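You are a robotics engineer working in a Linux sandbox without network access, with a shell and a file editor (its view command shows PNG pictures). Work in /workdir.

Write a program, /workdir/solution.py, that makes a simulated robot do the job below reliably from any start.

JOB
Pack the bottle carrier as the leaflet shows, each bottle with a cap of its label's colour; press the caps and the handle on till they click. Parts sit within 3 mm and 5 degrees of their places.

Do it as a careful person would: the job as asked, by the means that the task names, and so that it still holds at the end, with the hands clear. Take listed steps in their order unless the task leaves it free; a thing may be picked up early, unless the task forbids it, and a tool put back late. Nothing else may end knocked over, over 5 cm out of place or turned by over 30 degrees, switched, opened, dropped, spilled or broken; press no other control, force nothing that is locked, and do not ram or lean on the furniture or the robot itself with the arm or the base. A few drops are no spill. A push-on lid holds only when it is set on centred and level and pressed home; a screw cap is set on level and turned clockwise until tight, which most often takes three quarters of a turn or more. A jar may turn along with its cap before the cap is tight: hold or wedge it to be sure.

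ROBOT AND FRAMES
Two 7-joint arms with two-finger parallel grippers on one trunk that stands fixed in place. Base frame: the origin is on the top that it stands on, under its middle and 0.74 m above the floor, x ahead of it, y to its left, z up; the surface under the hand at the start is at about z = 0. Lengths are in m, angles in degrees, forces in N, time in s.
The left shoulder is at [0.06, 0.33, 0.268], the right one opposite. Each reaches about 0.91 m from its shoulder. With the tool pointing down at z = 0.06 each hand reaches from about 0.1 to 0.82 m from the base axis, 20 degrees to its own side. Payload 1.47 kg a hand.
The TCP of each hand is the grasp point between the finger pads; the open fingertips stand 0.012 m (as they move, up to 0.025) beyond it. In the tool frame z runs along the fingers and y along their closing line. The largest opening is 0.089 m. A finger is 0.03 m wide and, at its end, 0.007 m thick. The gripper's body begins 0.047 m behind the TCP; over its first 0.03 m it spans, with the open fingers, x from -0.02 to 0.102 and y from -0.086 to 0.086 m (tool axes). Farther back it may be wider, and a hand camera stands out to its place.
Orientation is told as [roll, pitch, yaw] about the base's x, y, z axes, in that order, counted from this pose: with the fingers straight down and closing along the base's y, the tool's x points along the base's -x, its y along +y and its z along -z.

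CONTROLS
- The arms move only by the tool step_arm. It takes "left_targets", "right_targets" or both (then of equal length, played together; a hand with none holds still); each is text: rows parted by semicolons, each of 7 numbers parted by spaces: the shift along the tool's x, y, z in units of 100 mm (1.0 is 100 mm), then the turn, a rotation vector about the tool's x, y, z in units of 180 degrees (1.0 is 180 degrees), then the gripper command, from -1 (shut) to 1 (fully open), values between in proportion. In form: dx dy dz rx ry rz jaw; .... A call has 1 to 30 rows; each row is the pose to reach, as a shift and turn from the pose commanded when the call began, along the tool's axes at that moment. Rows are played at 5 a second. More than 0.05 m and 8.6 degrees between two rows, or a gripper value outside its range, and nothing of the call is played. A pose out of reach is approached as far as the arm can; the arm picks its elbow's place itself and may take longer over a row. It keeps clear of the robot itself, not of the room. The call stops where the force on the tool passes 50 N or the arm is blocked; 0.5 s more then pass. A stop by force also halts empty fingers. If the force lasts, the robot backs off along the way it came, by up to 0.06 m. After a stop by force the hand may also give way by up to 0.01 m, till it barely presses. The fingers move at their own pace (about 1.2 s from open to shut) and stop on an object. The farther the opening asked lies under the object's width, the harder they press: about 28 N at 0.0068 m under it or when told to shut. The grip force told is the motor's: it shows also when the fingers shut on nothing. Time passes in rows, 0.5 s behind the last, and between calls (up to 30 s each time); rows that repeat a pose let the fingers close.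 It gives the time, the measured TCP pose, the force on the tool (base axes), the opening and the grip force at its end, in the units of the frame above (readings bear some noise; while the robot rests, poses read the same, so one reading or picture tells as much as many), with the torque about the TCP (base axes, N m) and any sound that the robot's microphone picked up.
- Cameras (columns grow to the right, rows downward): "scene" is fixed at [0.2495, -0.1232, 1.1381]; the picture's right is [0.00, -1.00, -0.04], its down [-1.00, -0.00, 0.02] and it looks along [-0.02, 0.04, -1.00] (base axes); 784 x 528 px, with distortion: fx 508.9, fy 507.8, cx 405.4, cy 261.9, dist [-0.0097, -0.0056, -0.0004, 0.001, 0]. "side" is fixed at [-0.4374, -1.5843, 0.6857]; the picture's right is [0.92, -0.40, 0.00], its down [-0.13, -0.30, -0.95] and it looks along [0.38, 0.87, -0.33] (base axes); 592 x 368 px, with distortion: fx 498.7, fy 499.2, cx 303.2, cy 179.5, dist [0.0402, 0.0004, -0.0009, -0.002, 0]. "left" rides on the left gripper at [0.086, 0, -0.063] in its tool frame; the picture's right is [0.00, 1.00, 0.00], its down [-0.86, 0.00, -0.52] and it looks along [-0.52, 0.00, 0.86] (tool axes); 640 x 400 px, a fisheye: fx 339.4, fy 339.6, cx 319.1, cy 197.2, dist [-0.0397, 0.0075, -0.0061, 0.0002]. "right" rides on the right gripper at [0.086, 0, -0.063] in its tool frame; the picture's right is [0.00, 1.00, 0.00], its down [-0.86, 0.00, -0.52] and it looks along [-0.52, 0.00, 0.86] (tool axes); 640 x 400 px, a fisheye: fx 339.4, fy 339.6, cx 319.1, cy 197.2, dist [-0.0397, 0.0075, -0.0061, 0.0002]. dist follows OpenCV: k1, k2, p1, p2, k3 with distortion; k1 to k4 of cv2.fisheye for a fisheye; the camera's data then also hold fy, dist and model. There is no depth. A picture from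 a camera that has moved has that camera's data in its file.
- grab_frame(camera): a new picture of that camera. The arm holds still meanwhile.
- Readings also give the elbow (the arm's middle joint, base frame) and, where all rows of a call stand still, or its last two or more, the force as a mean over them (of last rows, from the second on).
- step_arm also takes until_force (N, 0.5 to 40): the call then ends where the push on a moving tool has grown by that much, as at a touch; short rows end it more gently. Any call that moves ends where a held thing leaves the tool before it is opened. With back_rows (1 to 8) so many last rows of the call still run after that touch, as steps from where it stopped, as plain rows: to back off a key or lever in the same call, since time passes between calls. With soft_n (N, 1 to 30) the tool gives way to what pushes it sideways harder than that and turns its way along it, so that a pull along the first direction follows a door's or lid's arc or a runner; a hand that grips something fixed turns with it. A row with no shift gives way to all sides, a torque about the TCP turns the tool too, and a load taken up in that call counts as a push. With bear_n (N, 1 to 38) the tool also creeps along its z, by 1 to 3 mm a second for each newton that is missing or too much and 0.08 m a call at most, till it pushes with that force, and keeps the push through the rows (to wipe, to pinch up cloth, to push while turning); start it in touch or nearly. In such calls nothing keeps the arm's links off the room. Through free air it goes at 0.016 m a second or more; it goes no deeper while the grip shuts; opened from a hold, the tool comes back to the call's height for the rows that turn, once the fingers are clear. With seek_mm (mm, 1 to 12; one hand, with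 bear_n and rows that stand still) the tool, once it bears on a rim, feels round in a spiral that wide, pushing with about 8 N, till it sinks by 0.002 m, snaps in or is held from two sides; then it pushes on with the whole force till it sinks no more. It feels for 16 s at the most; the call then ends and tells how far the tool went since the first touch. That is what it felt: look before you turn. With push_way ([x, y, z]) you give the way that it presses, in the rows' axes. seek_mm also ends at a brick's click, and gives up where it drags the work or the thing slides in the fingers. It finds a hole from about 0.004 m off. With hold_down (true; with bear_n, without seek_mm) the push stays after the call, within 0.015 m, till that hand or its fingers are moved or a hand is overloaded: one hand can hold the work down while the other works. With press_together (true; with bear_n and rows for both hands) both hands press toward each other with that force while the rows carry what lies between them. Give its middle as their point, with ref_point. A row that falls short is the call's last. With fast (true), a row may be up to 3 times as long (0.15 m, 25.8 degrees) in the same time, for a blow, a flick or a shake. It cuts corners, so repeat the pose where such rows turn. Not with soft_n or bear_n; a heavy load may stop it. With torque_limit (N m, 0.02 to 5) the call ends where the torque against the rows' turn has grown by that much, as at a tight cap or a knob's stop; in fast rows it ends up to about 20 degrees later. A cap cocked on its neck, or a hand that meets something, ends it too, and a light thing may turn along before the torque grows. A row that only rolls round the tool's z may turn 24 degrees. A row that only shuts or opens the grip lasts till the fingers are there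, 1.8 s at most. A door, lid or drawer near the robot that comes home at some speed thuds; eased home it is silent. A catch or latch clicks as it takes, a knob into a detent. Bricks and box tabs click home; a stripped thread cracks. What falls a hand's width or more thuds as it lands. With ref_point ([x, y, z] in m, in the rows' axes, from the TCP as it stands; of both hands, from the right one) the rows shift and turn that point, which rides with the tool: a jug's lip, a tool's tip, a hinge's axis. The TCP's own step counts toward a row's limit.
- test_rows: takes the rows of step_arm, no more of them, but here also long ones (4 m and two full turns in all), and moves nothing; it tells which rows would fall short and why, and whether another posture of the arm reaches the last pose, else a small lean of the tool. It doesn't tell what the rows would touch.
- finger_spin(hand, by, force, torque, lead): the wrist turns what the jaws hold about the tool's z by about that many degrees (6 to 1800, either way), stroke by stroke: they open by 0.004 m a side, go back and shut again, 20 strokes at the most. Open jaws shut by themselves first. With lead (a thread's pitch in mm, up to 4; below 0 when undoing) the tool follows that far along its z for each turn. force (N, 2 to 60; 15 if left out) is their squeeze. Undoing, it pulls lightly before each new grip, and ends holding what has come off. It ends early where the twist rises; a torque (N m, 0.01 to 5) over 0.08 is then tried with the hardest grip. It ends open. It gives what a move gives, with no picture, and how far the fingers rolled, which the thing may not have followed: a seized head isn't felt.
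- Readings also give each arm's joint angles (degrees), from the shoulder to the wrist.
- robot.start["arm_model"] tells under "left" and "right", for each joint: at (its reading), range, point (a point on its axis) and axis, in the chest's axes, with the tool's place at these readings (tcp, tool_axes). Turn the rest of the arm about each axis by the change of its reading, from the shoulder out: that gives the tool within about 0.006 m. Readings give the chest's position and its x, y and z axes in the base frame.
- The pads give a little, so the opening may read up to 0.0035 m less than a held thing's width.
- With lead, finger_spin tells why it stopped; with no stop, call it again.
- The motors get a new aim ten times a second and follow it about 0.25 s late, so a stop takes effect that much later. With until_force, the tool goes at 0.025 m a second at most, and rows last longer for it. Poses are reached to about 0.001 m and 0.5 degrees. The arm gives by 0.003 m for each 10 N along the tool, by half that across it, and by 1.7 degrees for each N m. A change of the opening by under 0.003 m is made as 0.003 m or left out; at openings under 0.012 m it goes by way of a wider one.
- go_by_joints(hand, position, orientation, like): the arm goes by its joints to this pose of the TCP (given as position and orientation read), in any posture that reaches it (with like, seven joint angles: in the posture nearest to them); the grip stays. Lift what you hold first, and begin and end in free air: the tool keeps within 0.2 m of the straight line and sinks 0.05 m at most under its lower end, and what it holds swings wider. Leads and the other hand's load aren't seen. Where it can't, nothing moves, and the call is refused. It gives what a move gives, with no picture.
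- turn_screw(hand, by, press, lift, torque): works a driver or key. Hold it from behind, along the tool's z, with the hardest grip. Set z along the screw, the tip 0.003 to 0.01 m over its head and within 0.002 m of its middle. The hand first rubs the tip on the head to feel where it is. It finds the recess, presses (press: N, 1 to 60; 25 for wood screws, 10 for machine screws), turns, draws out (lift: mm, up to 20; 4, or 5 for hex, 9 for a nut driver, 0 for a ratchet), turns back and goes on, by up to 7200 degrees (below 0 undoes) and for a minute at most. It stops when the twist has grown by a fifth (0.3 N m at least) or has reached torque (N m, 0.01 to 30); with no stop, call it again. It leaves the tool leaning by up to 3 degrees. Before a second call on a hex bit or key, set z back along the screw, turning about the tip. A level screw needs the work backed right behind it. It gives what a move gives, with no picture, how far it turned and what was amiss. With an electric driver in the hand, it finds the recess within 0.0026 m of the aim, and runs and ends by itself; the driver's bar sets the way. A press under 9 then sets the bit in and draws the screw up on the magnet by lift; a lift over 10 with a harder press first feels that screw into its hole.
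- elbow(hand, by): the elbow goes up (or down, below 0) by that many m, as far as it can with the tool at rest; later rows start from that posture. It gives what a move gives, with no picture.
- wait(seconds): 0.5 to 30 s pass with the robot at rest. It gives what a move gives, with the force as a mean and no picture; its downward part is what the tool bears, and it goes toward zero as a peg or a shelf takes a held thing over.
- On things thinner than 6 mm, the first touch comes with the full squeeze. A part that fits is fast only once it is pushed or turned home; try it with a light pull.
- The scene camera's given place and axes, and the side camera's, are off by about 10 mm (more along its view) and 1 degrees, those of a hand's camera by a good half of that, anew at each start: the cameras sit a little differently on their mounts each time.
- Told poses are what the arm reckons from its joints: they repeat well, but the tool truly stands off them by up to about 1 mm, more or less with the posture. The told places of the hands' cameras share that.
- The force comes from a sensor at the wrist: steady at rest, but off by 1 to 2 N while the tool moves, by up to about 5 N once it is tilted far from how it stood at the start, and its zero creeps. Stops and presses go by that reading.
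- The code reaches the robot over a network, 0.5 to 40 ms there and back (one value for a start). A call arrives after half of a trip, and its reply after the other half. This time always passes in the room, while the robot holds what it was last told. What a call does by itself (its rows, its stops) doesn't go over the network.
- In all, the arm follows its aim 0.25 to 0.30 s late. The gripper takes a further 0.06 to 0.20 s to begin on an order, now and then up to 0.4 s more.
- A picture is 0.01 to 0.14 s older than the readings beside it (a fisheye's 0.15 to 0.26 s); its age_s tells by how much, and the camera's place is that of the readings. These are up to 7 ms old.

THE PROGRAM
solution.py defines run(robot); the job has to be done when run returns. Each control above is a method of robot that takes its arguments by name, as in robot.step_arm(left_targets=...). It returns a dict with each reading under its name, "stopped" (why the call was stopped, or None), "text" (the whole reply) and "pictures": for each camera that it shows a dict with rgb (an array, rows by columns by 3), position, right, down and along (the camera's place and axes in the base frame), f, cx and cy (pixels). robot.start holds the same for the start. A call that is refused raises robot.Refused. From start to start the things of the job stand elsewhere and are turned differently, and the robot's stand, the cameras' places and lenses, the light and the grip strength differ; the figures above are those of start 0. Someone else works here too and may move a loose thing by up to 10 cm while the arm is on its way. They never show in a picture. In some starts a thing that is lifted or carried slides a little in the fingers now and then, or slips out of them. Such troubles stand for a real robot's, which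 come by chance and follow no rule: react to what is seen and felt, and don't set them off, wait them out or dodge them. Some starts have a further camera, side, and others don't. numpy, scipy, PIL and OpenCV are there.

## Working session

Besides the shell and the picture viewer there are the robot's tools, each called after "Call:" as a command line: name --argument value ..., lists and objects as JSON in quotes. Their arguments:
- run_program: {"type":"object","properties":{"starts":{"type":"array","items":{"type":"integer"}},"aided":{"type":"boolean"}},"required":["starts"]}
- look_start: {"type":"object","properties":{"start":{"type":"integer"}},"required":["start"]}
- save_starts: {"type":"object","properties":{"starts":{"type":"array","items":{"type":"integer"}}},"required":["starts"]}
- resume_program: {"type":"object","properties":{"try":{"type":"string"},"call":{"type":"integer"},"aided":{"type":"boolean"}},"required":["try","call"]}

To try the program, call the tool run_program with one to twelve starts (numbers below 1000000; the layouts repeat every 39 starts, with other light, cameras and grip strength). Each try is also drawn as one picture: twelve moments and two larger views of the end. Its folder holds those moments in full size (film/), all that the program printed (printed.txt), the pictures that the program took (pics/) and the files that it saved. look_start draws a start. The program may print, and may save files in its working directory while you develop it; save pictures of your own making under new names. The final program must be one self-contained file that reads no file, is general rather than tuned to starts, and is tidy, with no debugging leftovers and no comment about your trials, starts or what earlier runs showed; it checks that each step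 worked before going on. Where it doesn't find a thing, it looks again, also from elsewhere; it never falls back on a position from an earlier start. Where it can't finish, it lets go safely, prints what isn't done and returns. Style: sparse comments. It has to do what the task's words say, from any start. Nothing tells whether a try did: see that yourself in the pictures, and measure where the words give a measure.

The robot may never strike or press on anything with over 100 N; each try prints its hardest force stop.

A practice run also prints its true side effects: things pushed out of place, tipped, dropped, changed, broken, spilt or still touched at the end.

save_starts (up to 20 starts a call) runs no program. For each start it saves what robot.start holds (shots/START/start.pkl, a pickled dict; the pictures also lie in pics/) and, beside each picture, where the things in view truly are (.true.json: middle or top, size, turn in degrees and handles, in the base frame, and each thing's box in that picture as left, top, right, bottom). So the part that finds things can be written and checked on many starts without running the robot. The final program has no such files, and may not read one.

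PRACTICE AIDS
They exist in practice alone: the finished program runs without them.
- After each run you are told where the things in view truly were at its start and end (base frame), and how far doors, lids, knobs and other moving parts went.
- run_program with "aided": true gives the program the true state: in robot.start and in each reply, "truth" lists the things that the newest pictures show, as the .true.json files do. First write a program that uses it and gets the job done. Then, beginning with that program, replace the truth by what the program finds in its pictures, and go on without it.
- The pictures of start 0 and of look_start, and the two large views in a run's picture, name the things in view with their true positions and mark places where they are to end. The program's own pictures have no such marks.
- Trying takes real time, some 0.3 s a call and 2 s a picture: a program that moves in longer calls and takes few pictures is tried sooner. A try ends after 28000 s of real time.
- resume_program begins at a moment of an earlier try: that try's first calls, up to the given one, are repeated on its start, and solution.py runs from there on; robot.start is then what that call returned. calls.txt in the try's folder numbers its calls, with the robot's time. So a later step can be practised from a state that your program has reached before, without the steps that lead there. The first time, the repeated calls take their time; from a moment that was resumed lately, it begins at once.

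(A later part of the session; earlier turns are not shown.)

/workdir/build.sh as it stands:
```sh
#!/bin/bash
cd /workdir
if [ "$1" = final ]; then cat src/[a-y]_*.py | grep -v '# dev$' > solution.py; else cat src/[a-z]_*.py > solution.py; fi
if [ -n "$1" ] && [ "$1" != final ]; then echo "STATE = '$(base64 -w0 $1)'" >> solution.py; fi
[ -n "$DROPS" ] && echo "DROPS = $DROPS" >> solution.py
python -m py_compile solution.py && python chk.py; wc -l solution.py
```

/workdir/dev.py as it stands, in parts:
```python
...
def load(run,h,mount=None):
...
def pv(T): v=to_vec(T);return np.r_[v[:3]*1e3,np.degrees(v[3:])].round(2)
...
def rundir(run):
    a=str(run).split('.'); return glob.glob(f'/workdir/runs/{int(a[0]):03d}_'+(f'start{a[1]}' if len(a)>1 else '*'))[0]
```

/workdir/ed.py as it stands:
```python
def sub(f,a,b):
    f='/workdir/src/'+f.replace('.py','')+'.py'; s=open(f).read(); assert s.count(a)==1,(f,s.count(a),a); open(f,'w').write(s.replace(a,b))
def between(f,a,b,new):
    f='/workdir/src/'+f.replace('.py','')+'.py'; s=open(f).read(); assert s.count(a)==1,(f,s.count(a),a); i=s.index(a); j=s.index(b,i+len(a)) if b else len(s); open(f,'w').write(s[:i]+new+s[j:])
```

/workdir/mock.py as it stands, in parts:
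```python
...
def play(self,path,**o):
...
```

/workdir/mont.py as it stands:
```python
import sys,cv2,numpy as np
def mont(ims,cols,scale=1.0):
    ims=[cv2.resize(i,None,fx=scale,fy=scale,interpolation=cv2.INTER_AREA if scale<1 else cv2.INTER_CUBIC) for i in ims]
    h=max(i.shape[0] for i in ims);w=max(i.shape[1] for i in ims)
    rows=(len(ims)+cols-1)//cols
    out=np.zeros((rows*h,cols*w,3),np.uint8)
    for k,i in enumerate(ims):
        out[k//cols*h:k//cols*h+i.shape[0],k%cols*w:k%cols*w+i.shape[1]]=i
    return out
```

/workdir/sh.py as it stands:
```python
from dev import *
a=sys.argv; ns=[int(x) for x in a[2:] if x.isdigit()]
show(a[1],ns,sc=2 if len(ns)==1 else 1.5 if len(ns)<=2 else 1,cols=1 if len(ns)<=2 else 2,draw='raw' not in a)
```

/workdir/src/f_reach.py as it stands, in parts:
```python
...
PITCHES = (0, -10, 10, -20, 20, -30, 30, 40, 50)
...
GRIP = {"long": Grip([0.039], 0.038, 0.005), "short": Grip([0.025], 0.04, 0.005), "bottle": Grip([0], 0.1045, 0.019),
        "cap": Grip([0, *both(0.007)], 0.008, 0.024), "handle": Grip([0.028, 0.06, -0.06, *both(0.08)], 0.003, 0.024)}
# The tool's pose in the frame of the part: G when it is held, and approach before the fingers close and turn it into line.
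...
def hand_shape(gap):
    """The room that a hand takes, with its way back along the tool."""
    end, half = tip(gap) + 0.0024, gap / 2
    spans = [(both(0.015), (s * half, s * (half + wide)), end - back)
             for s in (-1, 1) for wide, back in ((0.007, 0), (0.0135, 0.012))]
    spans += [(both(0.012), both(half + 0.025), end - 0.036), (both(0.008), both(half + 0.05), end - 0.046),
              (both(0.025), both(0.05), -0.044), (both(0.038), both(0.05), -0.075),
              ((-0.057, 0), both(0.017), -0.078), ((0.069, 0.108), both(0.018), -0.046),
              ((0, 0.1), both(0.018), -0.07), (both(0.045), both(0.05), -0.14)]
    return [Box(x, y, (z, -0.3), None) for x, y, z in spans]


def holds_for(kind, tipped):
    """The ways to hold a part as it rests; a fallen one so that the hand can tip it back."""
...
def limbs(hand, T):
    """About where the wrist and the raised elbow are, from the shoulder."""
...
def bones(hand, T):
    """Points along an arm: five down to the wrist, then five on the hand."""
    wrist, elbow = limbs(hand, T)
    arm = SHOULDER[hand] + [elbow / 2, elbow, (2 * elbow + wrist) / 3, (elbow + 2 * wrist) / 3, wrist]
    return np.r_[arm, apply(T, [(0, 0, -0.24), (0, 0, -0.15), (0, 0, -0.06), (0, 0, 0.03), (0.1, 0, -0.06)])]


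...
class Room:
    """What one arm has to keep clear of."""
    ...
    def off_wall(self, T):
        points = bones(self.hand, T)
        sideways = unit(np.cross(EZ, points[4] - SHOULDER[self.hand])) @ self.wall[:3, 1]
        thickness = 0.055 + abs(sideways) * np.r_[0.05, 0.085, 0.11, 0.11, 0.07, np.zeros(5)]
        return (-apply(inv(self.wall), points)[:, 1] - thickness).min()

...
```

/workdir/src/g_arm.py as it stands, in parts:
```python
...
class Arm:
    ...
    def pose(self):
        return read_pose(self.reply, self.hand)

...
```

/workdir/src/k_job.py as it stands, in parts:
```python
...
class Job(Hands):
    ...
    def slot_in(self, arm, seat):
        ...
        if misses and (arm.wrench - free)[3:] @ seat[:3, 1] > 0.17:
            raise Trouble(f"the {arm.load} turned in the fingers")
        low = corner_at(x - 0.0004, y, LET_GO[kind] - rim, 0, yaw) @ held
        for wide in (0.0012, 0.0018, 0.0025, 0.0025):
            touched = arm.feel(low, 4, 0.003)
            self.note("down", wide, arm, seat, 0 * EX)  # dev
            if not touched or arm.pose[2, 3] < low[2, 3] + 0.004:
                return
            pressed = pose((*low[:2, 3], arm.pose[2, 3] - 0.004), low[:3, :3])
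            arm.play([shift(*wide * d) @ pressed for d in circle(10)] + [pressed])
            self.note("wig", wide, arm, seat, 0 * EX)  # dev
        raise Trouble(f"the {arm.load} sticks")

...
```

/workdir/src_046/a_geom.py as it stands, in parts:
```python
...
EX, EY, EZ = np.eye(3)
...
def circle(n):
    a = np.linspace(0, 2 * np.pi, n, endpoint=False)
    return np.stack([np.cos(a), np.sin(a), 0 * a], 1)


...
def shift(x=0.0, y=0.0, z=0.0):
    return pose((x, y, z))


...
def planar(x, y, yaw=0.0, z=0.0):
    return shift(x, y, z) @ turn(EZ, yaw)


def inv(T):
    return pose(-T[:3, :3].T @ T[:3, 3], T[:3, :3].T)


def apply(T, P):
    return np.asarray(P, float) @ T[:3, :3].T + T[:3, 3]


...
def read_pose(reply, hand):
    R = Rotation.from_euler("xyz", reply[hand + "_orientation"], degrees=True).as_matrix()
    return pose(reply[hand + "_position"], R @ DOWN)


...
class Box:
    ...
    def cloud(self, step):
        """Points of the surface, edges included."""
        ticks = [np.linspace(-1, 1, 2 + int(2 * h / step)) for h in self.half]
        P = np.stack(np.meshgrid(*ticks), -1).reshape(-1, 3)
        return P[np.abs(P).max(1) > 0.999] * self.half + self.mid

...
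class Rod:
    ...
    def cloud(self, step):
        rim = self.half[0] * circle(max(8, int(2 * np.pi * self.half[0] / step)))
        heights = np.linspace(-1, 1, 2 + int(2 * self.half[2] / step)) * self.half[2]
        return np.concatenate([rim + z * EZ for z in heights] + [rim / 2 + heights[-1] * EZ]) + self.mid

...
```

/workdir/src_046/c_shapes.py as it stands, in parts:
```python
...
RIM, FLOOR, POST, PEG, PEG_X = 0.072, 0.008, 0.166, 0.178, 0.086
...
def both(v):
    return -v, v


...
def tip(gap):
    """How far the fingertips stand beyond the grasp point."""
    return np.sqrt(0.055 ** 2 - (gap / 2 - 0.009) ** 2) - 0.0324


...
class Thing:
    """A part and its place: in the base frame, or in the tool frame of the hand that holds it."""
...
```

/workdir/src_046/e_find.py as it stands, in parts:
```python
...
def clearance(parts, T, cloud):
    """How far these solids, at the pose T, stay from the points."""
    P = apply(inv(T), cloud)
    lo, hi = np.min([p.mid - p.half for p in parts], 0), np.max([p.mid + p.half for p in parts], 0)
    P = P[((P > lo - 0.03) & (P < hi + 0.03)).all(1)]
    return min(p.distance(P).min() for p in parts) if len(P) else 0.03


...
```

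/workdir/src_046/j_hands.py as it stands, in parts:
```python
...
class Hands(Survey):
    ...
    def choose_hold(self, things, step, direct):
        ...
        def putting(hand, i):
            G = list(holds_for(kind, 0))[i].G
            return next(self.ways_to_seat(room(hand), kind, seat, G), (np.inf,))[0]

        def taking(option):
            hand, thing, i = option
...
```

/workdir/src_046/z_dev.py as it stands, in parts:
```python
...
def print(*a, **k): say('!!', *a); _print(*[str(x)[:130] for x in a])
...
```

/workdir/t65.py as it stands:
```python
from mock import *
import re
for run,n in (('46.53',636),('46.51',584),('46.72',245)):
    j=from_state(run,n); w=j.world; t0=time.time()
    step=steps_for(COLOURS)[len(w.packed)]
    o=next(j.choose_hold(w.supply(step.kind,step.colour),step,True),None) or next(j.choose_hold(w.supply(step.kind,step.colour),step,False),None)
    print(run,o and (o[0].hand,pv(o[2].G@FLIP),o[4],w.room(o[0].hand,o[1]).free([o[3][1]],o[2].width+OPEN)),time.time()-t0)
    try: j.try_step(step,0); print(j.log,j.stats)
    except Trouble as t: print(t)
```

```bash
cd /workdir; cat > e.py <<'E'
from ed import *
sub('f_reach','*both(0.08)], 0.003','*both(0.087)], 0.003')
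sub('j_hands','''            G = list(holds_for(kind, 0))[i].G
''','''            G = list(holds_for(kind, 0))[i].G
            if abs(G[0, 3]) > 0.07:  # held by its very end, a part cannot be aimed well
                return np.inf
''')
E
python e.py; OMP_NUM_THREADS=1 python t65.py; ./build.sh | tail -1; (time OMP_NUM_THREADS=1 python mock.py > mock.out) 2>&1 | grep real; cut -c1-150 mock.out
```

```text
46.53 ('left', array([-84.48,   0.  ,  27.78,  -0.  ,  10.  ,   0.  ]), False, np.float64(0.005552033360887328)) 0.630441427230835
['l-10*', 'l0'] {'rows': 319, 'parks': 0, 'wall': np.float64(0.15819095104017583), 'apart': np.float64(0.24503669809677545)}
46.51 ('left', array([ 9.52,  0.  , 32.78, -0.  , 10.  ,  0.  ]), True, np.float64(0.0037375176491706106)) 18.68632984161377
['l-10'] {'rows': 133, 'parks': 0, 'wall': np.float64(0.268897800851027), 'apart': np.float64(0.49242501700455993)}
46.72 ('left', array([  7.3 ,   0.  , 128.07,  -0.  ,  30.  ,   0.  ]), True, 0.03) 0.7755866050720215
['l-30'] {'rows': 91, 'parks': 0, 'wall': np.float64(0.031133314109956428), 'apart': np.float64(0.6282350134291234)}
2286 solution.py
Still running in the background as job /tmp/bash_jobs.1000/034085decc22 (pid 13936).
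```

```bash
cd /workdir; cut -c1-140 mock.out; ./build.sh runs/046_start88/state120.pkl | tail -1;  DROPS='{"until":3}' ./build.sh runs/046_start88/state120.pkl | tail -1
```

```text
 0 ok rows 2679 wall 0.038 apart 0.17 48s r30 r0 r0 r0 r0 l0 l-20 l0 l0 r0 r-10 r-20 r-30 r0 r-30 r0
 1 ok rows 2735 wall 0.033 apart 0.22 46s r30 r0 r0 r10 r30 r0 r0 r0 l0 r-20 r-30 r0 r0 r0 r0 r0
 2 ok rows 2557 wall 0.031 apart 0.20 38s r10 r-20 r0 r-10 r-10 r0 r0 r0 r0 r-10 r-20 r0 r0 r0 r-10 r-10
 3 ok rows 2474 wall 0.049 apart 0.27 28s r30 l0 l0 l0 l0 l0 l0 l0 l-10 l0 l-20 l0 l0 l0 l0 l0
 4 ok rows 2632 wall 0.074 apart 0.24 39s r30 r0 r0 r0 l0 r0 l0 l0 l-20 r0 r-20 r0 r0 r0 r-20 r0
 5 ok rows 2620 wall 0.062 apart 0.20 40s r30 l0 l0 l0 l0 l0 l0 l0 l-10 l0 l0 l0 r0 r-10 r-20 l0
 6 ok rows 2547 wall 0.046 apart 0.21 41s r30 r0 r0 l0 l-10 l10 l-10 l0 l-10 l0 r0 r0 r-10 r0 r0 l0
 7 ok rows 2545 wall 0.052 apart 0.24 40s r30 r0 r0 l-10 l-10 l0 l0 l0 l-10 l0 l0 l-10 l-10 r0 r0 l0
 8 ok rows 2467 wall 0.054 apart 0.20 44s r30 r0 r0 r0 l0 l-10 l-10 l0 l0 l0 l0 r0 r-30 r0 r-20 l0
 9 ok rows 2607 wall 0.040 apart 0.22 42s r30 l10 l0 l0 l-10 l0 l0 l0 l0 l0 r-10 r-10 r-30 r0 r0 r0
10 ok rows 2615 wall 0.014 apart 0.17 52s l30 l30 l30 r0 r-10 r0 r10 r0 r10 r0 l20 l10 r20 r10 r10 r10
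11 ok rows 2672 wall 0.040 apart 0.27 42s l30 l0 l0 l0 l-10 l0 l0 l0 l-10 l0 r-20 r0 r-20 r0 r0 l0
12 ok rows 2707 wall 0.084 apart 0.19 40s l30 l-10 l-20 l0 l0 l-10 l-20 l0 l0 l-10 l-20 l-10 l0 l-10 l0 l0
13 ok rows 2542 wall 0.130 apart 0.26 50s r30 r0 r0 r0 r0 r0 l0 l0 l-20 l0 l0 r-20 r-20 r-10 r-30 r20
14 ok rows 2732 wall 0.071 apart 0.26 53s r30 r0 r0 r0 l0 l0 l0 r0 r0 r0 r-30 r0 r-20 r-10 r-30 l-10* l0
15 ok rows 2528 wall 0.075 apart 0.25 53s r30 r0 r0 r0 r-10 r0 r0 r0 r0 r0 r-10 r-30 r-10 r0 r0 r0
16 ok rows 2630 wall 0.069 apart 0.24 36s l30 l0 l0 l0 l0 l0 l0 l0 l-10 l0 l-10 l0 l-20 l0 l0 l-30
17 ok rows 2362 wall 0.031 apart 0.19 41s r30 r0 r0 r0 r-20 r0 r10 r0 r30 r0 r10 r0 r0 r0 r0 r0
18 ok rows 2491 wall 0.050 apart 0.26 42s r30 r0 r0 l0 l0 l0 l0 l0 l0 l0 r-20 r0 r-20 r0 r0 r-10
19 ok rows 2524 wall 0.040 apart 0.25 42s r30 r0 r0 r0 l0 l0 l0 l0 l-20 l0 l0 r0 r10 r0 r-20 l0
20 ok rows 2688 wall 0.049 apart 0.21 45s r30 r0 r-20 r0 r0 r0 r0 r-10 r-10 r0 r0 r0 r-10 r-10 r-30 r0
21 ok rows 2646 wall 0.061 apart 0.27 50s r30 r0 r0 r0 r0 r0 r0 l0 l-10 l0 r-10 r0 r0 r-10 r-20 l20
22 ok rows 2527 wall 0.043 apart 0.20 48s r30 r0 r-20 r0 r0 r0 r0 r-10 r0 r0 r-30 r0 r-10 r0 r-20 r-10
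23 ok rows 2724 wall 0.047 apart 0.27 51s r30 r0 l0 l0 l0 l0 l0 l0 l0 l0 r0 r0 l-10 r0 l0 l-10
24 ok rows 2535 wall 0.031 apart 0.20 44s r30 r0 r0 l0 l-20 l0 l0 l0 l0 l0 r-10 r0 r-30 r0 r0 l0
25 ok rows 2617 wall 0.052 apart 0.23 57s r30 r0 l0 l0 l0 l0 l0 l0 l-20 r-20 r-10 r0 r0 r-10 r-30 l0
26 ok rows 2634 wall 0.049 apart 0.19 39s r30 r-10 r-20 r0 r-10 r-10 r-20 r0 r0 r0 r-10 r-10 r-10 r-10 r-10 r0
27 ok rows 2690 wall 0.076 apart 0.28 43s r30 r0 r0 r0 l0 r0 l-10 l0 l0 r0 r-30 r0 r-10 r0 r0 l-20
28 ok rows 2548 wall 0.096 apart 0.24 49s r30 r0 l0 l0 l0 l0 l-20 l0 l0 l0 l-30 l-10 l-20 r0 r-10 l0
29 ok rows 2583 wall 0.063 apart 0.26 46s r30 r0 r0 r0 l-10 l0 l0 l0 l0 l0 r0 r-20 r-30 r0 r-10 l0
30 ok rows 2427 wall 0.112 apart 0.24 40s r30 r0 r0 r0 l0 l0 l0 l0 l0 l0 r0 r-10 r-20 r0 r0 r0
31 ok rows 2554 wall 0.063 apart 0.22 57s r30 l0 l0 l0 l-10 l0 l-20 l0 l0 r0 r20 r-10 r-30 r0 r-10 r10
32 ok rows 2493 wall 0.111 apart 0.27 48s r30 r0 r0 l0 l0 l0 l0 l0 l0 l-10 r-10 r0 r0 r0 r0 l0
33 ok rows 2810 wall -0.007 apart 0.19 47s l30 l-20 l0 l-20 l-30 l-10 l-20 l0 l-10 l-20 l-30 l-10 l-20 l0 l-10 l30
34 ok rows 2618 wall 0.080 apart 0.25 55s r30 r0 r0 r0 l0 l0 l0 l0 l-10 r0 r-20 r0 r-20 r0 l-10 l0
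35 ok rows 2474 wall 0.058 apart 0.25 39s l30 l0 l0 l0 l0 l0 l-10 l0 l0 l0 l0 l0 l0 l0 l-10 l-20
36 ok rows 2558 wall 0.048 apart 0.28 56s r30 r0 r0 r0 r0 r0 l0 l0 l-20 l0 r0 r-20 r0 r-10 r-10 r10
37 ok rows 2667 wall 0.035 apart 0.22 59s r30 l0 l0 l0 l-20 l0 l0 l-10 l-20 l0 l0 l0 r-10 r0 l-20 l0
38 ok rows 2551 wall 0.061 apart 0.24 33s l10 l0 l-20 l0 l0 l0 l0 l-10 l0 l0 l0 l0 l-10 l0 l0 l0
2287 solution.py
2288 solution.py
```

Call:
resume_program --try "046_start88" --call 120

```text
start 88: the program ran to its end; ended at 537 s after 260 calls; force stops 0; side effects: none; picture: runs/047_start88/film.png
truly, at the start (base frame, m): wooden bottle carrier middle [0.575, -0.057, 0.089], turned -75.0 degrees; long divider middle [0.756, 0.134, 0.038], turned -25.0 degrees; short divider middle [0.723, 0.061, 0.038], turned -25.0 degrees; short divider middle [0.74, 0.098, 0.038], turned -25.0 degrees; oil bottle middle [0.334, -0.205, 0.063], turned -29.0 degrees; oil bottle middle [0.27, 0.171, 0.063], turned -80.0 degrees; vinegar bottle middle [0.136, -0.01, 0.063], turned 97.0 degrees; vinegar bottle middle [0.528, -0.205, 0.063], turned -7.0 degrees; must bottle middle [0.453, 0.152, 0.063], turned 166.0 degrees; must bottle middle [0.432, 0.081, 0.063], turned 140.0 degrees; green bottle cap middle [0.842, 0.209, 0.014], turned 139.0 degrees; green bottle cap middle [0.415, 0.002, 0.014], turned 128.0 degrees; red bottle cap middle [0.699, 0.004, 0.014], turned 140.0 degrees; red bottle cap middle [0.792, -0.17, 0.014], turned -43.0 degrees; blue bottle cap middle [0.721, -0.059, 0.014], turned 112.0 degrees; blue bottle cap middle [0.73, -0.151, 0.014], turned 29.0 degrees
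truly, at the end (base frame, m): wooden bottle carrier middle [0.567, -0.057, 0.089], turned -78.0 degrees; long divider middle [0.568, -0.057, 0.038], turned -78.0 degrees; short divider middle [0.562, -0.033, 0.038], turned 12.0 degrees; short divider middle [0.572, -0.081, 0.038], turned 12.0 degrees; oil bottle middle [0.334, -0.205, 0.063], turned -29.0 degrees; oil bottle middle [0.27, 0.171, 0.063], turned -80.0 degrees; vinegar bottle middle [0.136, -0.01, 0.063], turned 97.0 degrees; vinegar bottle middle [0.528, -0.205, 0.063], turned -7.0 degrees; must bottle middle [0.453, 0.152, 0.063], turned 166.0 degrees; must bottle middle [0.432, 0.081, 0.063], turned 140.0 degrees; green bottle cap middle [0.842, 0.209, 0.014], turned 139.0 degrees; green bottle cap middle [0.415, 0.002, 0.014], turned 128.0 degrees; red bottle cap middle [0.699, 0.004, 0.014], turned 140.0 degrees; red bottle cap middle [0.792, -0.17, 0.014], turned -43.0 degrees; blue bottle cap middle [0.721, -0.059, 0.014], turned 112.0 degrees; blue bottle cap middle [0.73, -0.151, 0.014], turned 29.0 degrees
short divider: the short divider sticks
short divider: the short divider sticks
short divider: the short divider sticks
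Stopped: dev until
Not done: green bottle, green bottle, red bottle, red bottle, blue bottle, blue bottle, green cap, green cap, red cap, red cap, bl
```

```bash
cd /workdir; grep -v "elbow\|grip" runs/047_start88/log.txt | sed 's/ rot \[[^]]*\]//' | cut -c1-130 | head -120
```

```text
[5 t174 p3] pack short divider
[10 t179 p4] go_over ===== short divider left sho(722,62) direct [  0.73 -22.1    0.07  -2.82  30.  ]
[14 t188 p5] measure short divider [-0.32 -0.16  0.03  0.01  0.    0.37]
[17 t191 p5] slot ('short', -0.04) False
[22 t197 p6]    end -0.7
[26 t204 p7] measure carrier [ 0.12  0.64 -0.48  0.09  0.01 -0.09]
[26 t204 p7] go_to_seat [  0.64 -34.34   0.16  49.51  30.  ]
[29 t209 p7]    rim -1.0 at [-8.62  6.15 64.79] F [ 0.19 -0.05  0.5 ] M [-0.02  0.05  0.  ]
[34 t214 p7]    rim 1.0 at [ 9.12  6.13 64.67] F [-0.02 -0.1   0.7 ] M [-0.   -0.01 -0.01]
[38 t218 p7]    peck 6.0 at [-0.35  0.18 61.01] F [-1.04 -0.03  0.1 ] M [0.03 0.06 0.01]
[40 t220 p7]    peck 6.5 at [ 1.24  0.5  63.81] F [-0.16  1.29  4.6 ] M [ 0.08  0.21 -0.03]
[43 t222 p7]    peck 6.5 at [ 1.66  0.93 63.23] F [0.43 0.41 4.5 ] M [ 0.06  0.14 -0.  ]
[46 t225 p7]    peck 6.5 at [ 1.22 -0.82 63.13] F [0.16 0.58 4.  ] M [ 0.03  0.06 -0.02]
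[49 t227 p7]    peck 6.5 at [-0.06 -0.08 63.18] F [-0.53  1.08  4.6 ] M [ 0.11  0.11 -0.01]
[53 t229 p8] measure carrier [-4.13  3.14 -0.12  0.11  0.03 -2.59]
[55 t231 p8]    peck 6.5 at [-1.82 -0.41 62.14] F [0.12 0.08 3.  ] M [0.07 0.17 0.02]
[58 t233 p8]    peck 6.5 at [-1.64  0.97 61.61] F [-0.18  0.55  2.8 ] M [ 0.    0.11 -0.03]
[61 t235 p8]    peck 6.5 at [-1.58 -0.56 61.49] F [ 1.16 -0.77  1.7 ] M [0.02 0.05 0.05]
[62 t236 p8]    level 0.0 at [-1.12 -0.77 59.48] F [0.8  1.26 4.2 ] M [ 0.13  0.16 -0.09]
[63 t238 p8]    down 1.2 at [-1.78 -0.91 45.39] F [ 0.22  0.05 -0.1 ] M [0.06 0.05 0.02]
[64 t241 p8]    wig 1.2 at [-1.31 -1.17 44.85] F [1.26 0.13 3.6 ] M [0.09 0.26 0.03]
[65 t242 p8]    down 1.8 at [-0.54 -1.58 38.15] F [ 0.5  -0.52  0.6 ] M [0.06 0.05 0.04]
[66 t245 p8]    wig 1.8 at [-2.03 -1.42 36.65] F [1.62 0.36 3.3 ] M [ 0.06  0.24 -0.  ]
[67 t246 p8]    down 2.5 at [-1.76 -1.51 34.58] F [0.24 0.15 0.4 ] M [0.05 0.09 0.02]
[68 t249 p8]    wig 2.5 at [-2.15 -2.26 33.25] F [ 1.47 -2.17  2.9 ] M [0.07 0.19 0.13]
[69 t250 p8]    down 2.5 at [-2.48 -2.24 32.62] F [ 0.6  -0.54  0.7 ] M [0.04 0.12 0.02]
[70 t253 p8]    wig 2.5 at [-1.97 -1.79 31.99] F [ 1.61 -1.99  2.7 ] M [0.02 0.18 0.11]
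[70 t253 p8] !! short divider: the short divider sticks
[70 t253 p8] pack short divider
[76 t258 p9]    end -2.0
[80 t266 p10] measure carrier [-0.05  0.24 -0.27  0.04 -0.01  0.05]
[80 t266 p10] go_to_seat [  0.63 -34.11   0.16  47.27  29.92]
[83 t271 p10]    rim -1.0 at [-8.67  7.1  62.56] F [-0.09 -0.39  0.4 ] M [ 0.02 -0.04 -0.  ]
[86 t274 p10]    rim 1.0 at [ 9.48  6.65 61.66] F [ 0.19 -0.05  0.1 ] M [-0.02  0.05  0.  ]
[90 t278 p10]    peck 6.0 at [-0.82  0.7  60.41] F [ 0.01 -0.41 -0.3 ] M [ 0.06 -0.02  0.03]
[92 t279 p10]    peck 6.5 at [ 1.26 -0.6  60.64] F [-0.59  0.55  0.1 ] M [-0.06 -0.09 -0.05]
[93 t280 p10]    level 0.0 at [ 0.56  0.25 55.37] F [ 0.22 -0.36  0.1 ] M [0.07 0.07 0.04]
[94 t281 p10]    down 1.2 at [ 0.36 -0.18 50.55] F [ 0.06 -0.63  0.5 ] M [0.06 0.04 0.04]
[95 t284 p10]    wig 1.2 at [ 1.34 -1.1  49.61] F [ 1.22 -0.08  4.  ] M [0.06 0.05 0.02]
[96 t285 p10]    down 1.8 at [ 1.17 -0.76 49.55] F [-0.09 -0.39  1.2 ] M [0.05 0.04 0.04]
[97 t288 p10]    wig 1.8 at [ 0.25 -0.83 49.35] F [ 0.6  -0.96  2.9 ] M [-0.03  0.1   0.03]
[98 t289 p10]    down 2.5 at [ 0.08 -0.45 49.39] F [ 0.99 -1.05  1.1 ] M [ 0.04 -0.05  0.05]
[99 t292 p10]    wig 2.5 at [ 0.4   0.46 48.45] F [ 0.27 -0.17  0.4 ] M [0.04 0.05 0.03]
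[100 t293 p10]    down 2.5 at [ 0.31  0.07 47.95] F [-0.   0.  -0.4] M [-0.   -0.02  0.01]
[101 t296 p10]    wig 2.5 at [-0.   -0.37 46.65] F [ 0.01 -0.82  0.4 ] M [0.06 0.04 0.03]
[101 t296 p10] !! short divider: the short divider sticks
[101 t296 p10] pack short divider
[108 t302 p11]    end -0.1
[112 t309 p12] measure carrier [-0.7   1.54 -0.17  0.08  0.01 -0.72]
[112 t309 p12] go_to_seat [  0.63 -34.29   0.16  48.14  29.28]
[118 t317 p12]    rim -1.0 at [-8.21  6.47 63.75] F [ 0.08 -0.53 -0.1 ] M [ 0.05 -0.03  0.01]
[121 t320 p12]    rim 1.0 at [ 9.63  6.31 63.26] F [-0.23 -0.97  0.6 ] M [0.07 0.02 0.06]
[127 t325 p12]    peck 6.0 at [-0.37  0.67 60.05] F [ 0.2  -0.46  0.2 ] M [0.04 0.02 0.02]
[129 t326 p12]    peck 6.5 at [ 1.36  0.19 60.39] F [ 0.01 -0.41  0.2 ] M [0.04 0.01 0.03]
[130 t327 p12]    level 0.0 at [ 0.43  0.33 54.78] F [ 0.54 -0.33 -0.2 ] M [0.04 0.08 0.03]
[131 t328 p12]    down 1.2 at [ 1.15  0.47 50.24] F [ 0.32 -0.38  1.  ] M [0.02 0.06 0.03]
[132 t331 p12]    wig 1.2 at [ 2.16 -0.27 49.34] F [0.8  0.33 5.4 ] M [ 0.04  0.12 -0.  ]
[133 t332 p12]    down 1.8 at [ 1.37  0.15 49.54] F [ 0.51 -0.02  1.5 ] M [0.04 0.08 0.02]
[134 t335 p12]    wig 1.8 at [ 0.78  0.7  49.14] F [0.  0.  0.2] M [-0.01  0.04  0.  ]
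[135 t337 p12]    down 2.5 at [ 0.94  0.59 33.38] F [ 0.2  -0.46  0.7 ] M [0.06 0.1  0.04]
[136 t340 p12]    wig 2.5 at [ 1.61 -1.29 32.82] F [ 0.9  -1.44  4.3 ] M [-0.02  0.25  0.07]
[137 t341 p12]    down 2.5 at [ 1.07 -0.51 32.96] F [ 0.8  -1.42  0.8 ] M [0.02 0.09 0.06]
[138 t344 p12]    wig 2.5 at [ 1.05  0.8  32.62] F [-0.7   0.06  1.  ] M [-0.    0.04  0.01]
[138 t344 p12] !! short divider: the short divider sticks
[138 t344 p12] pack short divider
[146 t351 p13]    end 0.3
[151 t365 p13] set_down sho(290,-70) [  0.48 -58.82   0.26  28.82  28.93]
[162 t381 p14] see right ~sho(255,-50)40
[166 t385 p15] go_over ===== short divider right sho(255,-50) direct [  0.34  50.93   0.06 -80.98  -0.  ]
[170 t395 p16] measure short divider [-2.09  0.5   0.16 -0.01  0.    0.23]
[178 t405 p17]    end 0.7
[182 t413 p18] measure carrier [ 0.16  0.04 -0.22  0.05 -0.   -0.07]
[182 t413 p18] go_to_seat [  0.61  30.42   0.16 -18.53   0.2 ]
[185 t418 p18]    rim -1.0 at [-9.51  6.9  64.32] F [ 0.  -0.   1.4] M [-0.01  0.1   0.  ]
[188 t422 p18]    rim 1.0 at [ 8.61  7.42 64.1 ] F [0.28 0.35 0.6 ] M [-0.04  0.04  0.01]
[193 t425 p18]    peck 6.0 at [-1.33 -0.21 59.77] F [0.03 0.61 0.3 ] M [-0.08 -0.01  0.01]
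[195 t427 p18]    peck 6.5 at [-0.43 -0.45 60.72] F [-0.45 -0.21 -0.4 ] M [-0.07  0.04 -0.01]
[196 t428 p18]    level 0.0 at [-0.12 -0.55 55.12] F [0.51 0.51 0.4 ] M [-0.07 -0.02  0.  ]
[197 t431 p18]    down 1.2 at [-0.25 -0.38  4.23] F [-0.39  0.08 -0.1 ] M [ 0.03 -0.09  0.01]
[205 t447 p18]    height 2.6
[205 t447 p18] pack short divider
[218 t468 p19] go_over ===== short divider left sho(740,98) direct [  0.74 -19.     0.07  -6.08  30.  ]
[222 t478 p20] measure short divider [-1.24 -0.07  0.07 -0.    0.    0.22]
[225 t482 p20] slot ('short', 0.0) False
[231 t489 p21]    end 0.1
[235 t496 p22] measure carrier [ 0.77 -0.26 -0.34  0.06  0.01 -0.27]
[235 t496 p22] go_to_seat [  0.66 -37.18   0.16  49.07  30.2 ]
[238 t502 p22]    rim -1.0 at [-9.64  4.72 64.48] F [ 0.1  -0.02  0.5 ] M [-0.03  0.06  0.  ]
[241 t505 p22]    rim 1.0 at [ 9.11  4.44 64.56] F [0.14 0.18 0.7 ] M [-0.05  0.   -0.01]
[246 t508 p22]    peck 6.0 at [-0.39  0.59 59.91] F [ 0.29 -0.06 -0.  ] M [0.03 0.04 0.01]
[248 t510 p22]    peck 6.5 at [-0.12 -0.26 60.33] F [-0.47  0.2   0.1 ] M [-0.04 -0.04 -0.03]
[249 t512 p22]    level 0.0 at [ 0.21 -0.66 54.56] F [ 0.56 -0.73  0.1 ] M [-0.01  0.09  0.02]
[250 t516 p22]    down 1.2 at [0.13 0.27 4.3 ] F [ 0.18 -0.14 -0.1 ] M [0.   0.05 0.02]
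[258 t532 p22]    height 2.9
[258 t532 p22] !! Stopped: dev until
[260 t537 p22] !! Not done: green bottle, green bottle, red bottle, red bottle, blue bottle, blue bottle, green cap, green cap, re
[260 t537 p22] end cpu 15
```

```bash
cd /workdir; ls runs/047_start88/film | head -20; grep -n "elbow" runs/047_start88/log.txt | head; sed -n '90,101p' runs/047_start88/calls.txt | cut -c1-260; cat > t68.py <<'E'
from dev import *
for n in (70,101,138):
    st=pickle.load(open(rundir('47.88')+f'/state{n}.pkl','rb')); a=st['arms']['left']; r=a['reply']
    room=Room('left',[],st['wall']); print(n,'off_wall',round(room.off_wall(a['aim']),3),'elbow',r['left_elbow'],bones('left',a['aim'])[1],'elbow from wall',apply(inv(st['wall']),r['left_elbow'])[1],r['left_joint angles'],'span',np.linalg.norm(limbs('left',a['aim'])[0]),pv(inv(a['aim'])@read_pose(r,'left')))
print(r['text'])
E
python t68.py
```

```text
00_0s.png
01_32s.png
02_59s.png
03_85s.png
04_110s.png
05_138s.png
06_186s.png
07_232s.png
08_288s.png
09_359s.png
10_445s.png
11_537s.png
73:[159 t379 p13]    elbow right 0.3 [-0.0091, -0.3409, 0.557]
90 131.7 s step_arm
91 132.7 s wait
92 132.7 s grab_frame
93 133.7 s step_arm
94 138.5 s step_arm
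95 139.5 s wait
96 139.5 s grab_frame
97 140.4 s step_arm
98 141.2 s step_arm
99 144.5 s step_arm
100 145.3 s step_arm
101 146.2 s step_arm
70 off_wall 0.128 elbow [0.1949, 0.1931, 0.4949] [0.2  0.2  0.49] elbow from wall -0.28845604353336407 [48.5, 30.3, -11.0, 104.2, -35.4, 31.7, 80.3] span 0.4856505138964881 [ 2.54 -0.12 -2.57  0.19 -0.01 -0.35]
101 off_wall 0.126 elbow [0.1942, 0.1992, 0.4998] [0.2 0.2 0.5] elbow from wall -0.2824098047075642 [46.9, 28.8, -8.9, 103.6, -34.5, 34.6, 79.8] span 0.48862934806777913 [ 1.67 -0.12 -2.16 -0.   -0.12  0.02]
138 off_wall 0.128 elbow [0.1981, 0.198, 0.4959] [0.2 0.2 0.5] elbow from wall -0.28337077624873935 [45.9, 29.9, -7.9, 104.2, -36.3, 33.7, 81.6] span 0.48450604794778185 [ 2.95 -0.46 -2.6   0.43 -0.01 -0.06]
time: 343.7
left_position: [0.5829, -0.0229, 0.1046]
left_orientation: [-0.4, 29.0, -166.4]
left_wrist_force: [-0.7, -0.1, 1.0]
left_wrist_torque: [-0.01, 0.04, 0.01]
left_finger_gap: 0.0048
left_finger_force: 26.8
left_joint angles: [45.9, 29.9, -7.9, 104.2, -36.3, 33.7, 81.6]
left_elbow: [0.1981, 0.198, 0.4959]
right_position: [0.1969, -0.7055, 0.3592]
right_orientation: [-0.1, 0.0, 110.1]
right_wrist_force: [-0.4, -0.1, 0.2]
right_wrist_torque: [0.03, -0.07, 0.01]
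right_finger_gap: 0.06
right_finger_force: 0.1
right_joint angles: [-64.7, -15.1, -4.6, 111.0, -1.1, 84.0, 0.9]
right_elbow: [0.045, -0.309, 0.5651]
left joints allow a turn about the tool's z of: [270.0, -150.0]
chest position: [-0.0002, -0.0001, 0.2681]
chest axes: [[1.0, 0.0, 0.0], [0.0, 1.0, 0.0], [0.0, 0.0, 1.0]]
```

View /workdir/runs/047_start88/film.png

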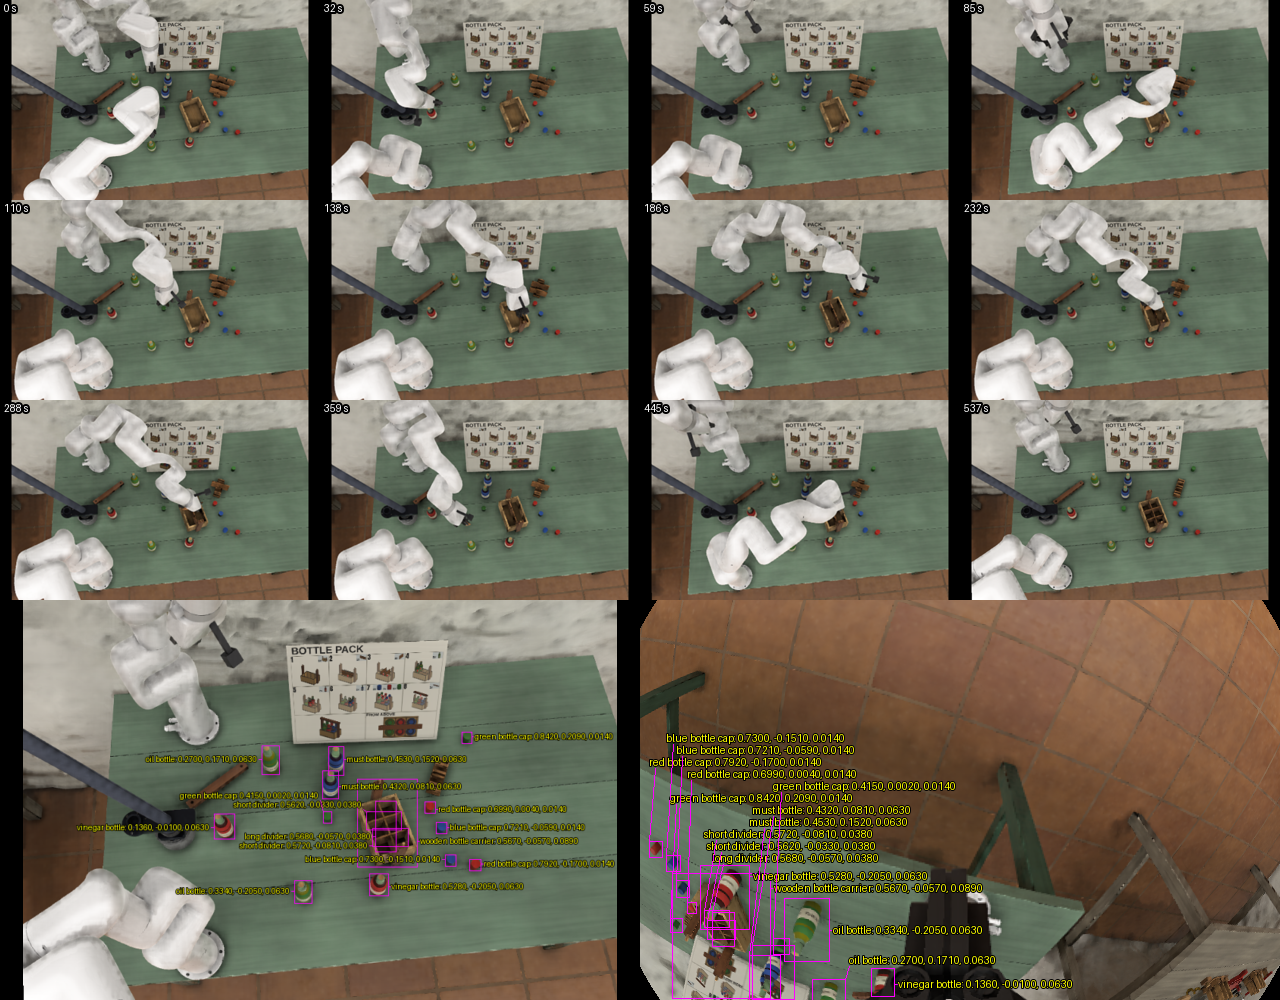

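```bash
cd /workdir; cat > t69.py <<'E'
from dev import *
C=Thing('carrier'); post=C.cloud[(C.cloud[:,0]<-0.078)&(C.cloud[:,2]>0.1)]
holds=list(holds_for('short',0))
for hold,p in zip(holds,PITCHES):
    r=[]
    for h in (0.06,0.0495,0.0327,0.005):
        T=planar(-0.0245,0,90,FLOOR+h)@hold.G
        P=apply(inv(T),[(-0.079,y,0.166) for y in (-0.013,0.013)])
        r.append('x%4.0f..%4.0f z%4.0f..%4.0f c%4.1f'%(*P[:,0]*1e3,*P[:,2]*1e3,1e3*clearance(hand_shape(0.005),T,post)))
    print(p,' | '.join(r))
print(tip(0.005))
E
python t69.py; grep -h "===== short" runs/04[0-6]*/log.txt | awk '{print $NF}' | tr -d ']' | sed 's/^-0\.$/0./' | sort | uniq -c; grep -h "===== short" runs/04[0-6]*/log.txt | grep -cE " (10|20|30|40)\. *\]"; grep -E "===== short.* (10|20|30|40)\. *\]" runs/0[2-4]*/log.txt | cut -c1-130;  python sh.py 47.88 8 raw
```

```text
0 x -38.. -12 z -36.. -36 c 4.5 | x -38.. -12 z -46.. -46 c 4.5 | x -38.. -12 z -63.. -63 c 4.5 | x -38.. -12 z -91.. -91 c 4.5
-10 x -46.. -20 z -26.. -30 c10.5 | x -47.. -22 z -36.. -41 c 5.5 | x -50.. -25 z -53.. -57 c 4.5 | x -55.. -30 z -80.. -85 c 4.5
10 x -29..  -4 z -39.. -35 c 2.0 | x -27..  -2 z -50.. -45 c 2.0 | x -24..   1 z -66.. -62 c 2.0 | x -20..   6 z -93.. -89 c 2.0
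-20 x -51.. -27 z -15.. -24 c17.0 | x -55.. -30 z -25.. -34 c12.1 | x -61.. -36 z -41.. -50 c 9.9 | x -70.. -46 z -67.. -76 c 8.5
20 x -20..   4 z -41.. -33 c 2.0 | x -17..   8 z -51.. -42 c 2.0 | x -11..  14 z -67.. -58 c 2.0 | x  -1..  23 z -93.. -84 c 2.0
-30 x -55.. -32 z  -5.. -18 c23.1 | x -60.. -37 z -14.. -27 c21.8 | x -68.. -46 z -28.. -41 c20.1 | x -82.. -60 z -52.. -65 c20.0
30 x -11..  11 z -43.. -30 c 2.0 | x  -6..  17 z -52.. -39 c 2.0 | x   3..  25 z -66.. -53 c 2.0 | x  16..  39 z -90.. -77 c 2.0
40 x  -2..  18 z -43.. -26 c 2.0 | x   5..  25 z -51.. -34 c 2.0 | x  16..  36 z -63.. -47 c 2.0 | x  33..  53 z -85.. -68 c 2.0
50 x   7..  24 z -41.. -22 c 2.0 | x  15..  32 z -48.. -28 c 2.0 | x  28..  45 z -59.. -39 c 2.0 | x  49..  66 z -77.. -57 c 2.0
0.022214558498627454
     61 
5
runs/044_start48/log.txt:[144 t202 p19] go_over ===== short divider left sho(331,-222) direct [  0.63 -64.91   0.07 -29.57  10.  ]
runs/044_start49/log.txt:[123 t171 p20] go_over ===== short divider left sho(722,62) direct [  0.73 -22.11   0.07  -2.66  20.  ]
runs/044_start49/log.txt:[309 t444 p33] go_over ===== short divider left sho(741,97) direct [  0.74 -19.06   0.07  -5.8   30.  ]
runs/046_start88/log.txt:[125 t176 p20] go_over ===== short divider left sho(722,62) direct [  0.73 -22.1    0.07  -2.61  30.  ]
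runs/046_start88/log.txt:[346 t442 p33] go_over ===== short divider left sho(742,97) direct [  0.74 -19.01   0.07  -5.88  30.  ]
runs/047_start88/log.txt:[10 t179 p4] go_over ===== short divider left sho(722,62) direct [  0.73 -22.1    0.07  -2.82  30.  ]
runs/047_start88/log.txt:[218 t468 p19] go_over ===== short divider left sho(740,98) direct [  0.74 -19.     0.07  -6.08  30.  ]
```

View /workdir/v/a.png

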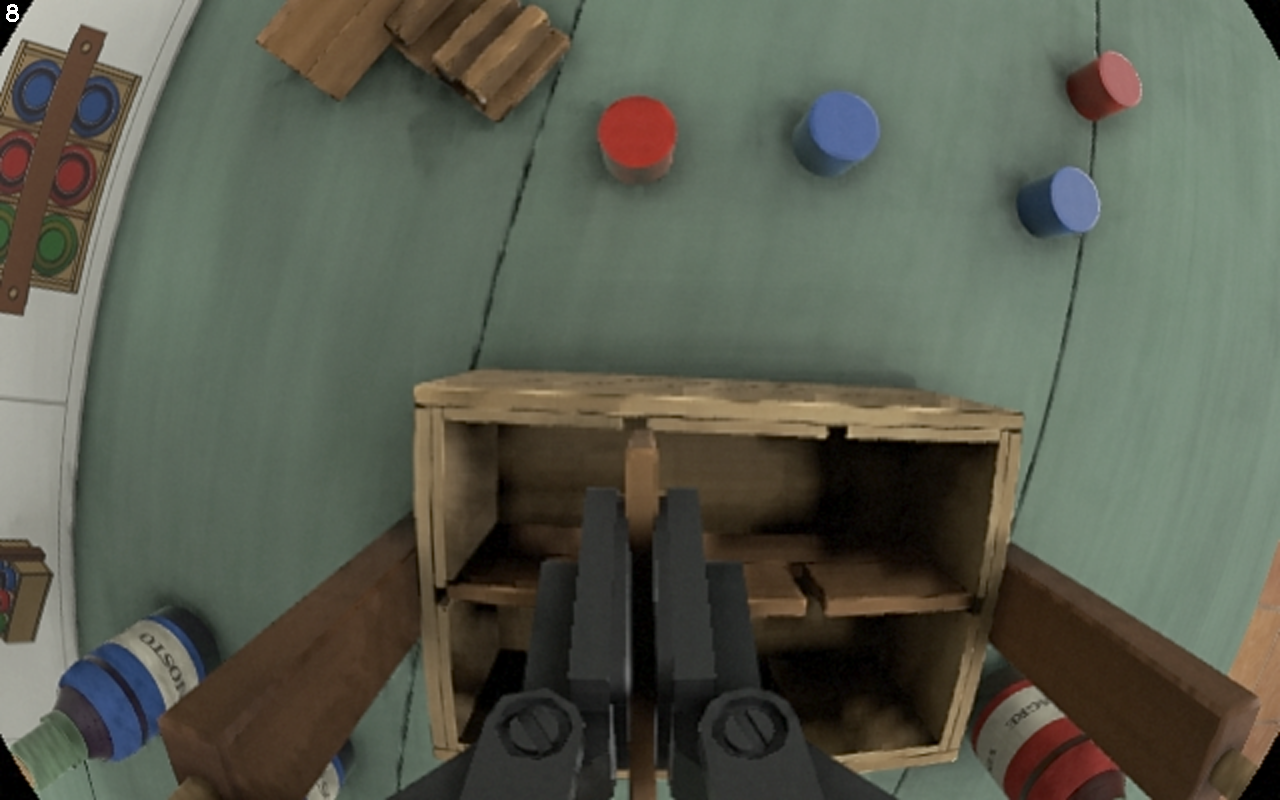

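```bash
cd /workdir; cat > e.py <<'E'
from ed import *
sub('f_reach','(both(0.008), both(half + 0.05), end - 0.046)','(both(0.008), both(max(half + 0.05, 0.059)), end - 0.046)')
sub('k_job','''            pressed = pose((*low[:2, 3], arm.pose[2, 3] - 0.004), low[:3, :3])
            arm.play([shift(*wide * d) @ pressed for d in circle(10)] + [pressed])
''','''            here = pose((*low[:2, 3], arm.pose[2, 3]), low[:3, :3])
            arm.play([shift(*wide * d - 0.004 * EZ) @ here for d in circle(10)] + [here])
''')
E
python e.py; python t69.py | cut -c1-40; OMP_NUM_THREADS=1 python mock.py 9 10 17 33 | cut -c1-160
```

```text
0 x -38.. -12 z -36.. -36 c 4.0 | x -38.
-10 x -46.. -20 z -26.. -30 c10.3 | x -4
10 x -29..  -4 z -39.. -35 c-4.4 | x -27
-20 x -51.. -27 z -15.. -24 c16.9 | x -5
20 x -20..   4 z -41.. -33 c-4.5 | x -17
-30 x -55.. -32 z  -5.. -18 c23.0 | x -6
30 x -11..  11 z -43.. -30 c-4.5 | x  -6
40 x  -2..  18 z -43.. -26 c-4.5 | x   5
50 x   7..  24 z -41.. -22 c-4.5 | x  15
0.022214558498627454
 9 ok rows 2607 wall 0.035 apart 0.22 40s r30 l0 l0 l0 l-10 l0 l0 l0 l0 l0 r-10 r-10 r-30 r0 r0 r0
10 ok rows 2932 wall 0.014 apart 0.17 52s l30 l30* r-0 l30* r-0 r0 r-10 r0 r10 r0 r10 r0 l20 l10 r20 r10 r10 r10
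17 ok rows 2364 wall 0.031 apart 0.19 35s r30 r0 r0 r0 r-20 r0 r10 r0 r30 r0 r10 r0 r0 r0 r0 r0
33 ok rows 2810 wall -0.007 apart 0.19 39s l30 l-20 l0 l-20 l-30 l-10 l-20 l0 l-10 l-20 l-30 l-10 l-20 l0 l-10 l30
```

```bash
cd /workdir; ./build.sh | tail -1
```

```text
2286 solution.py
```

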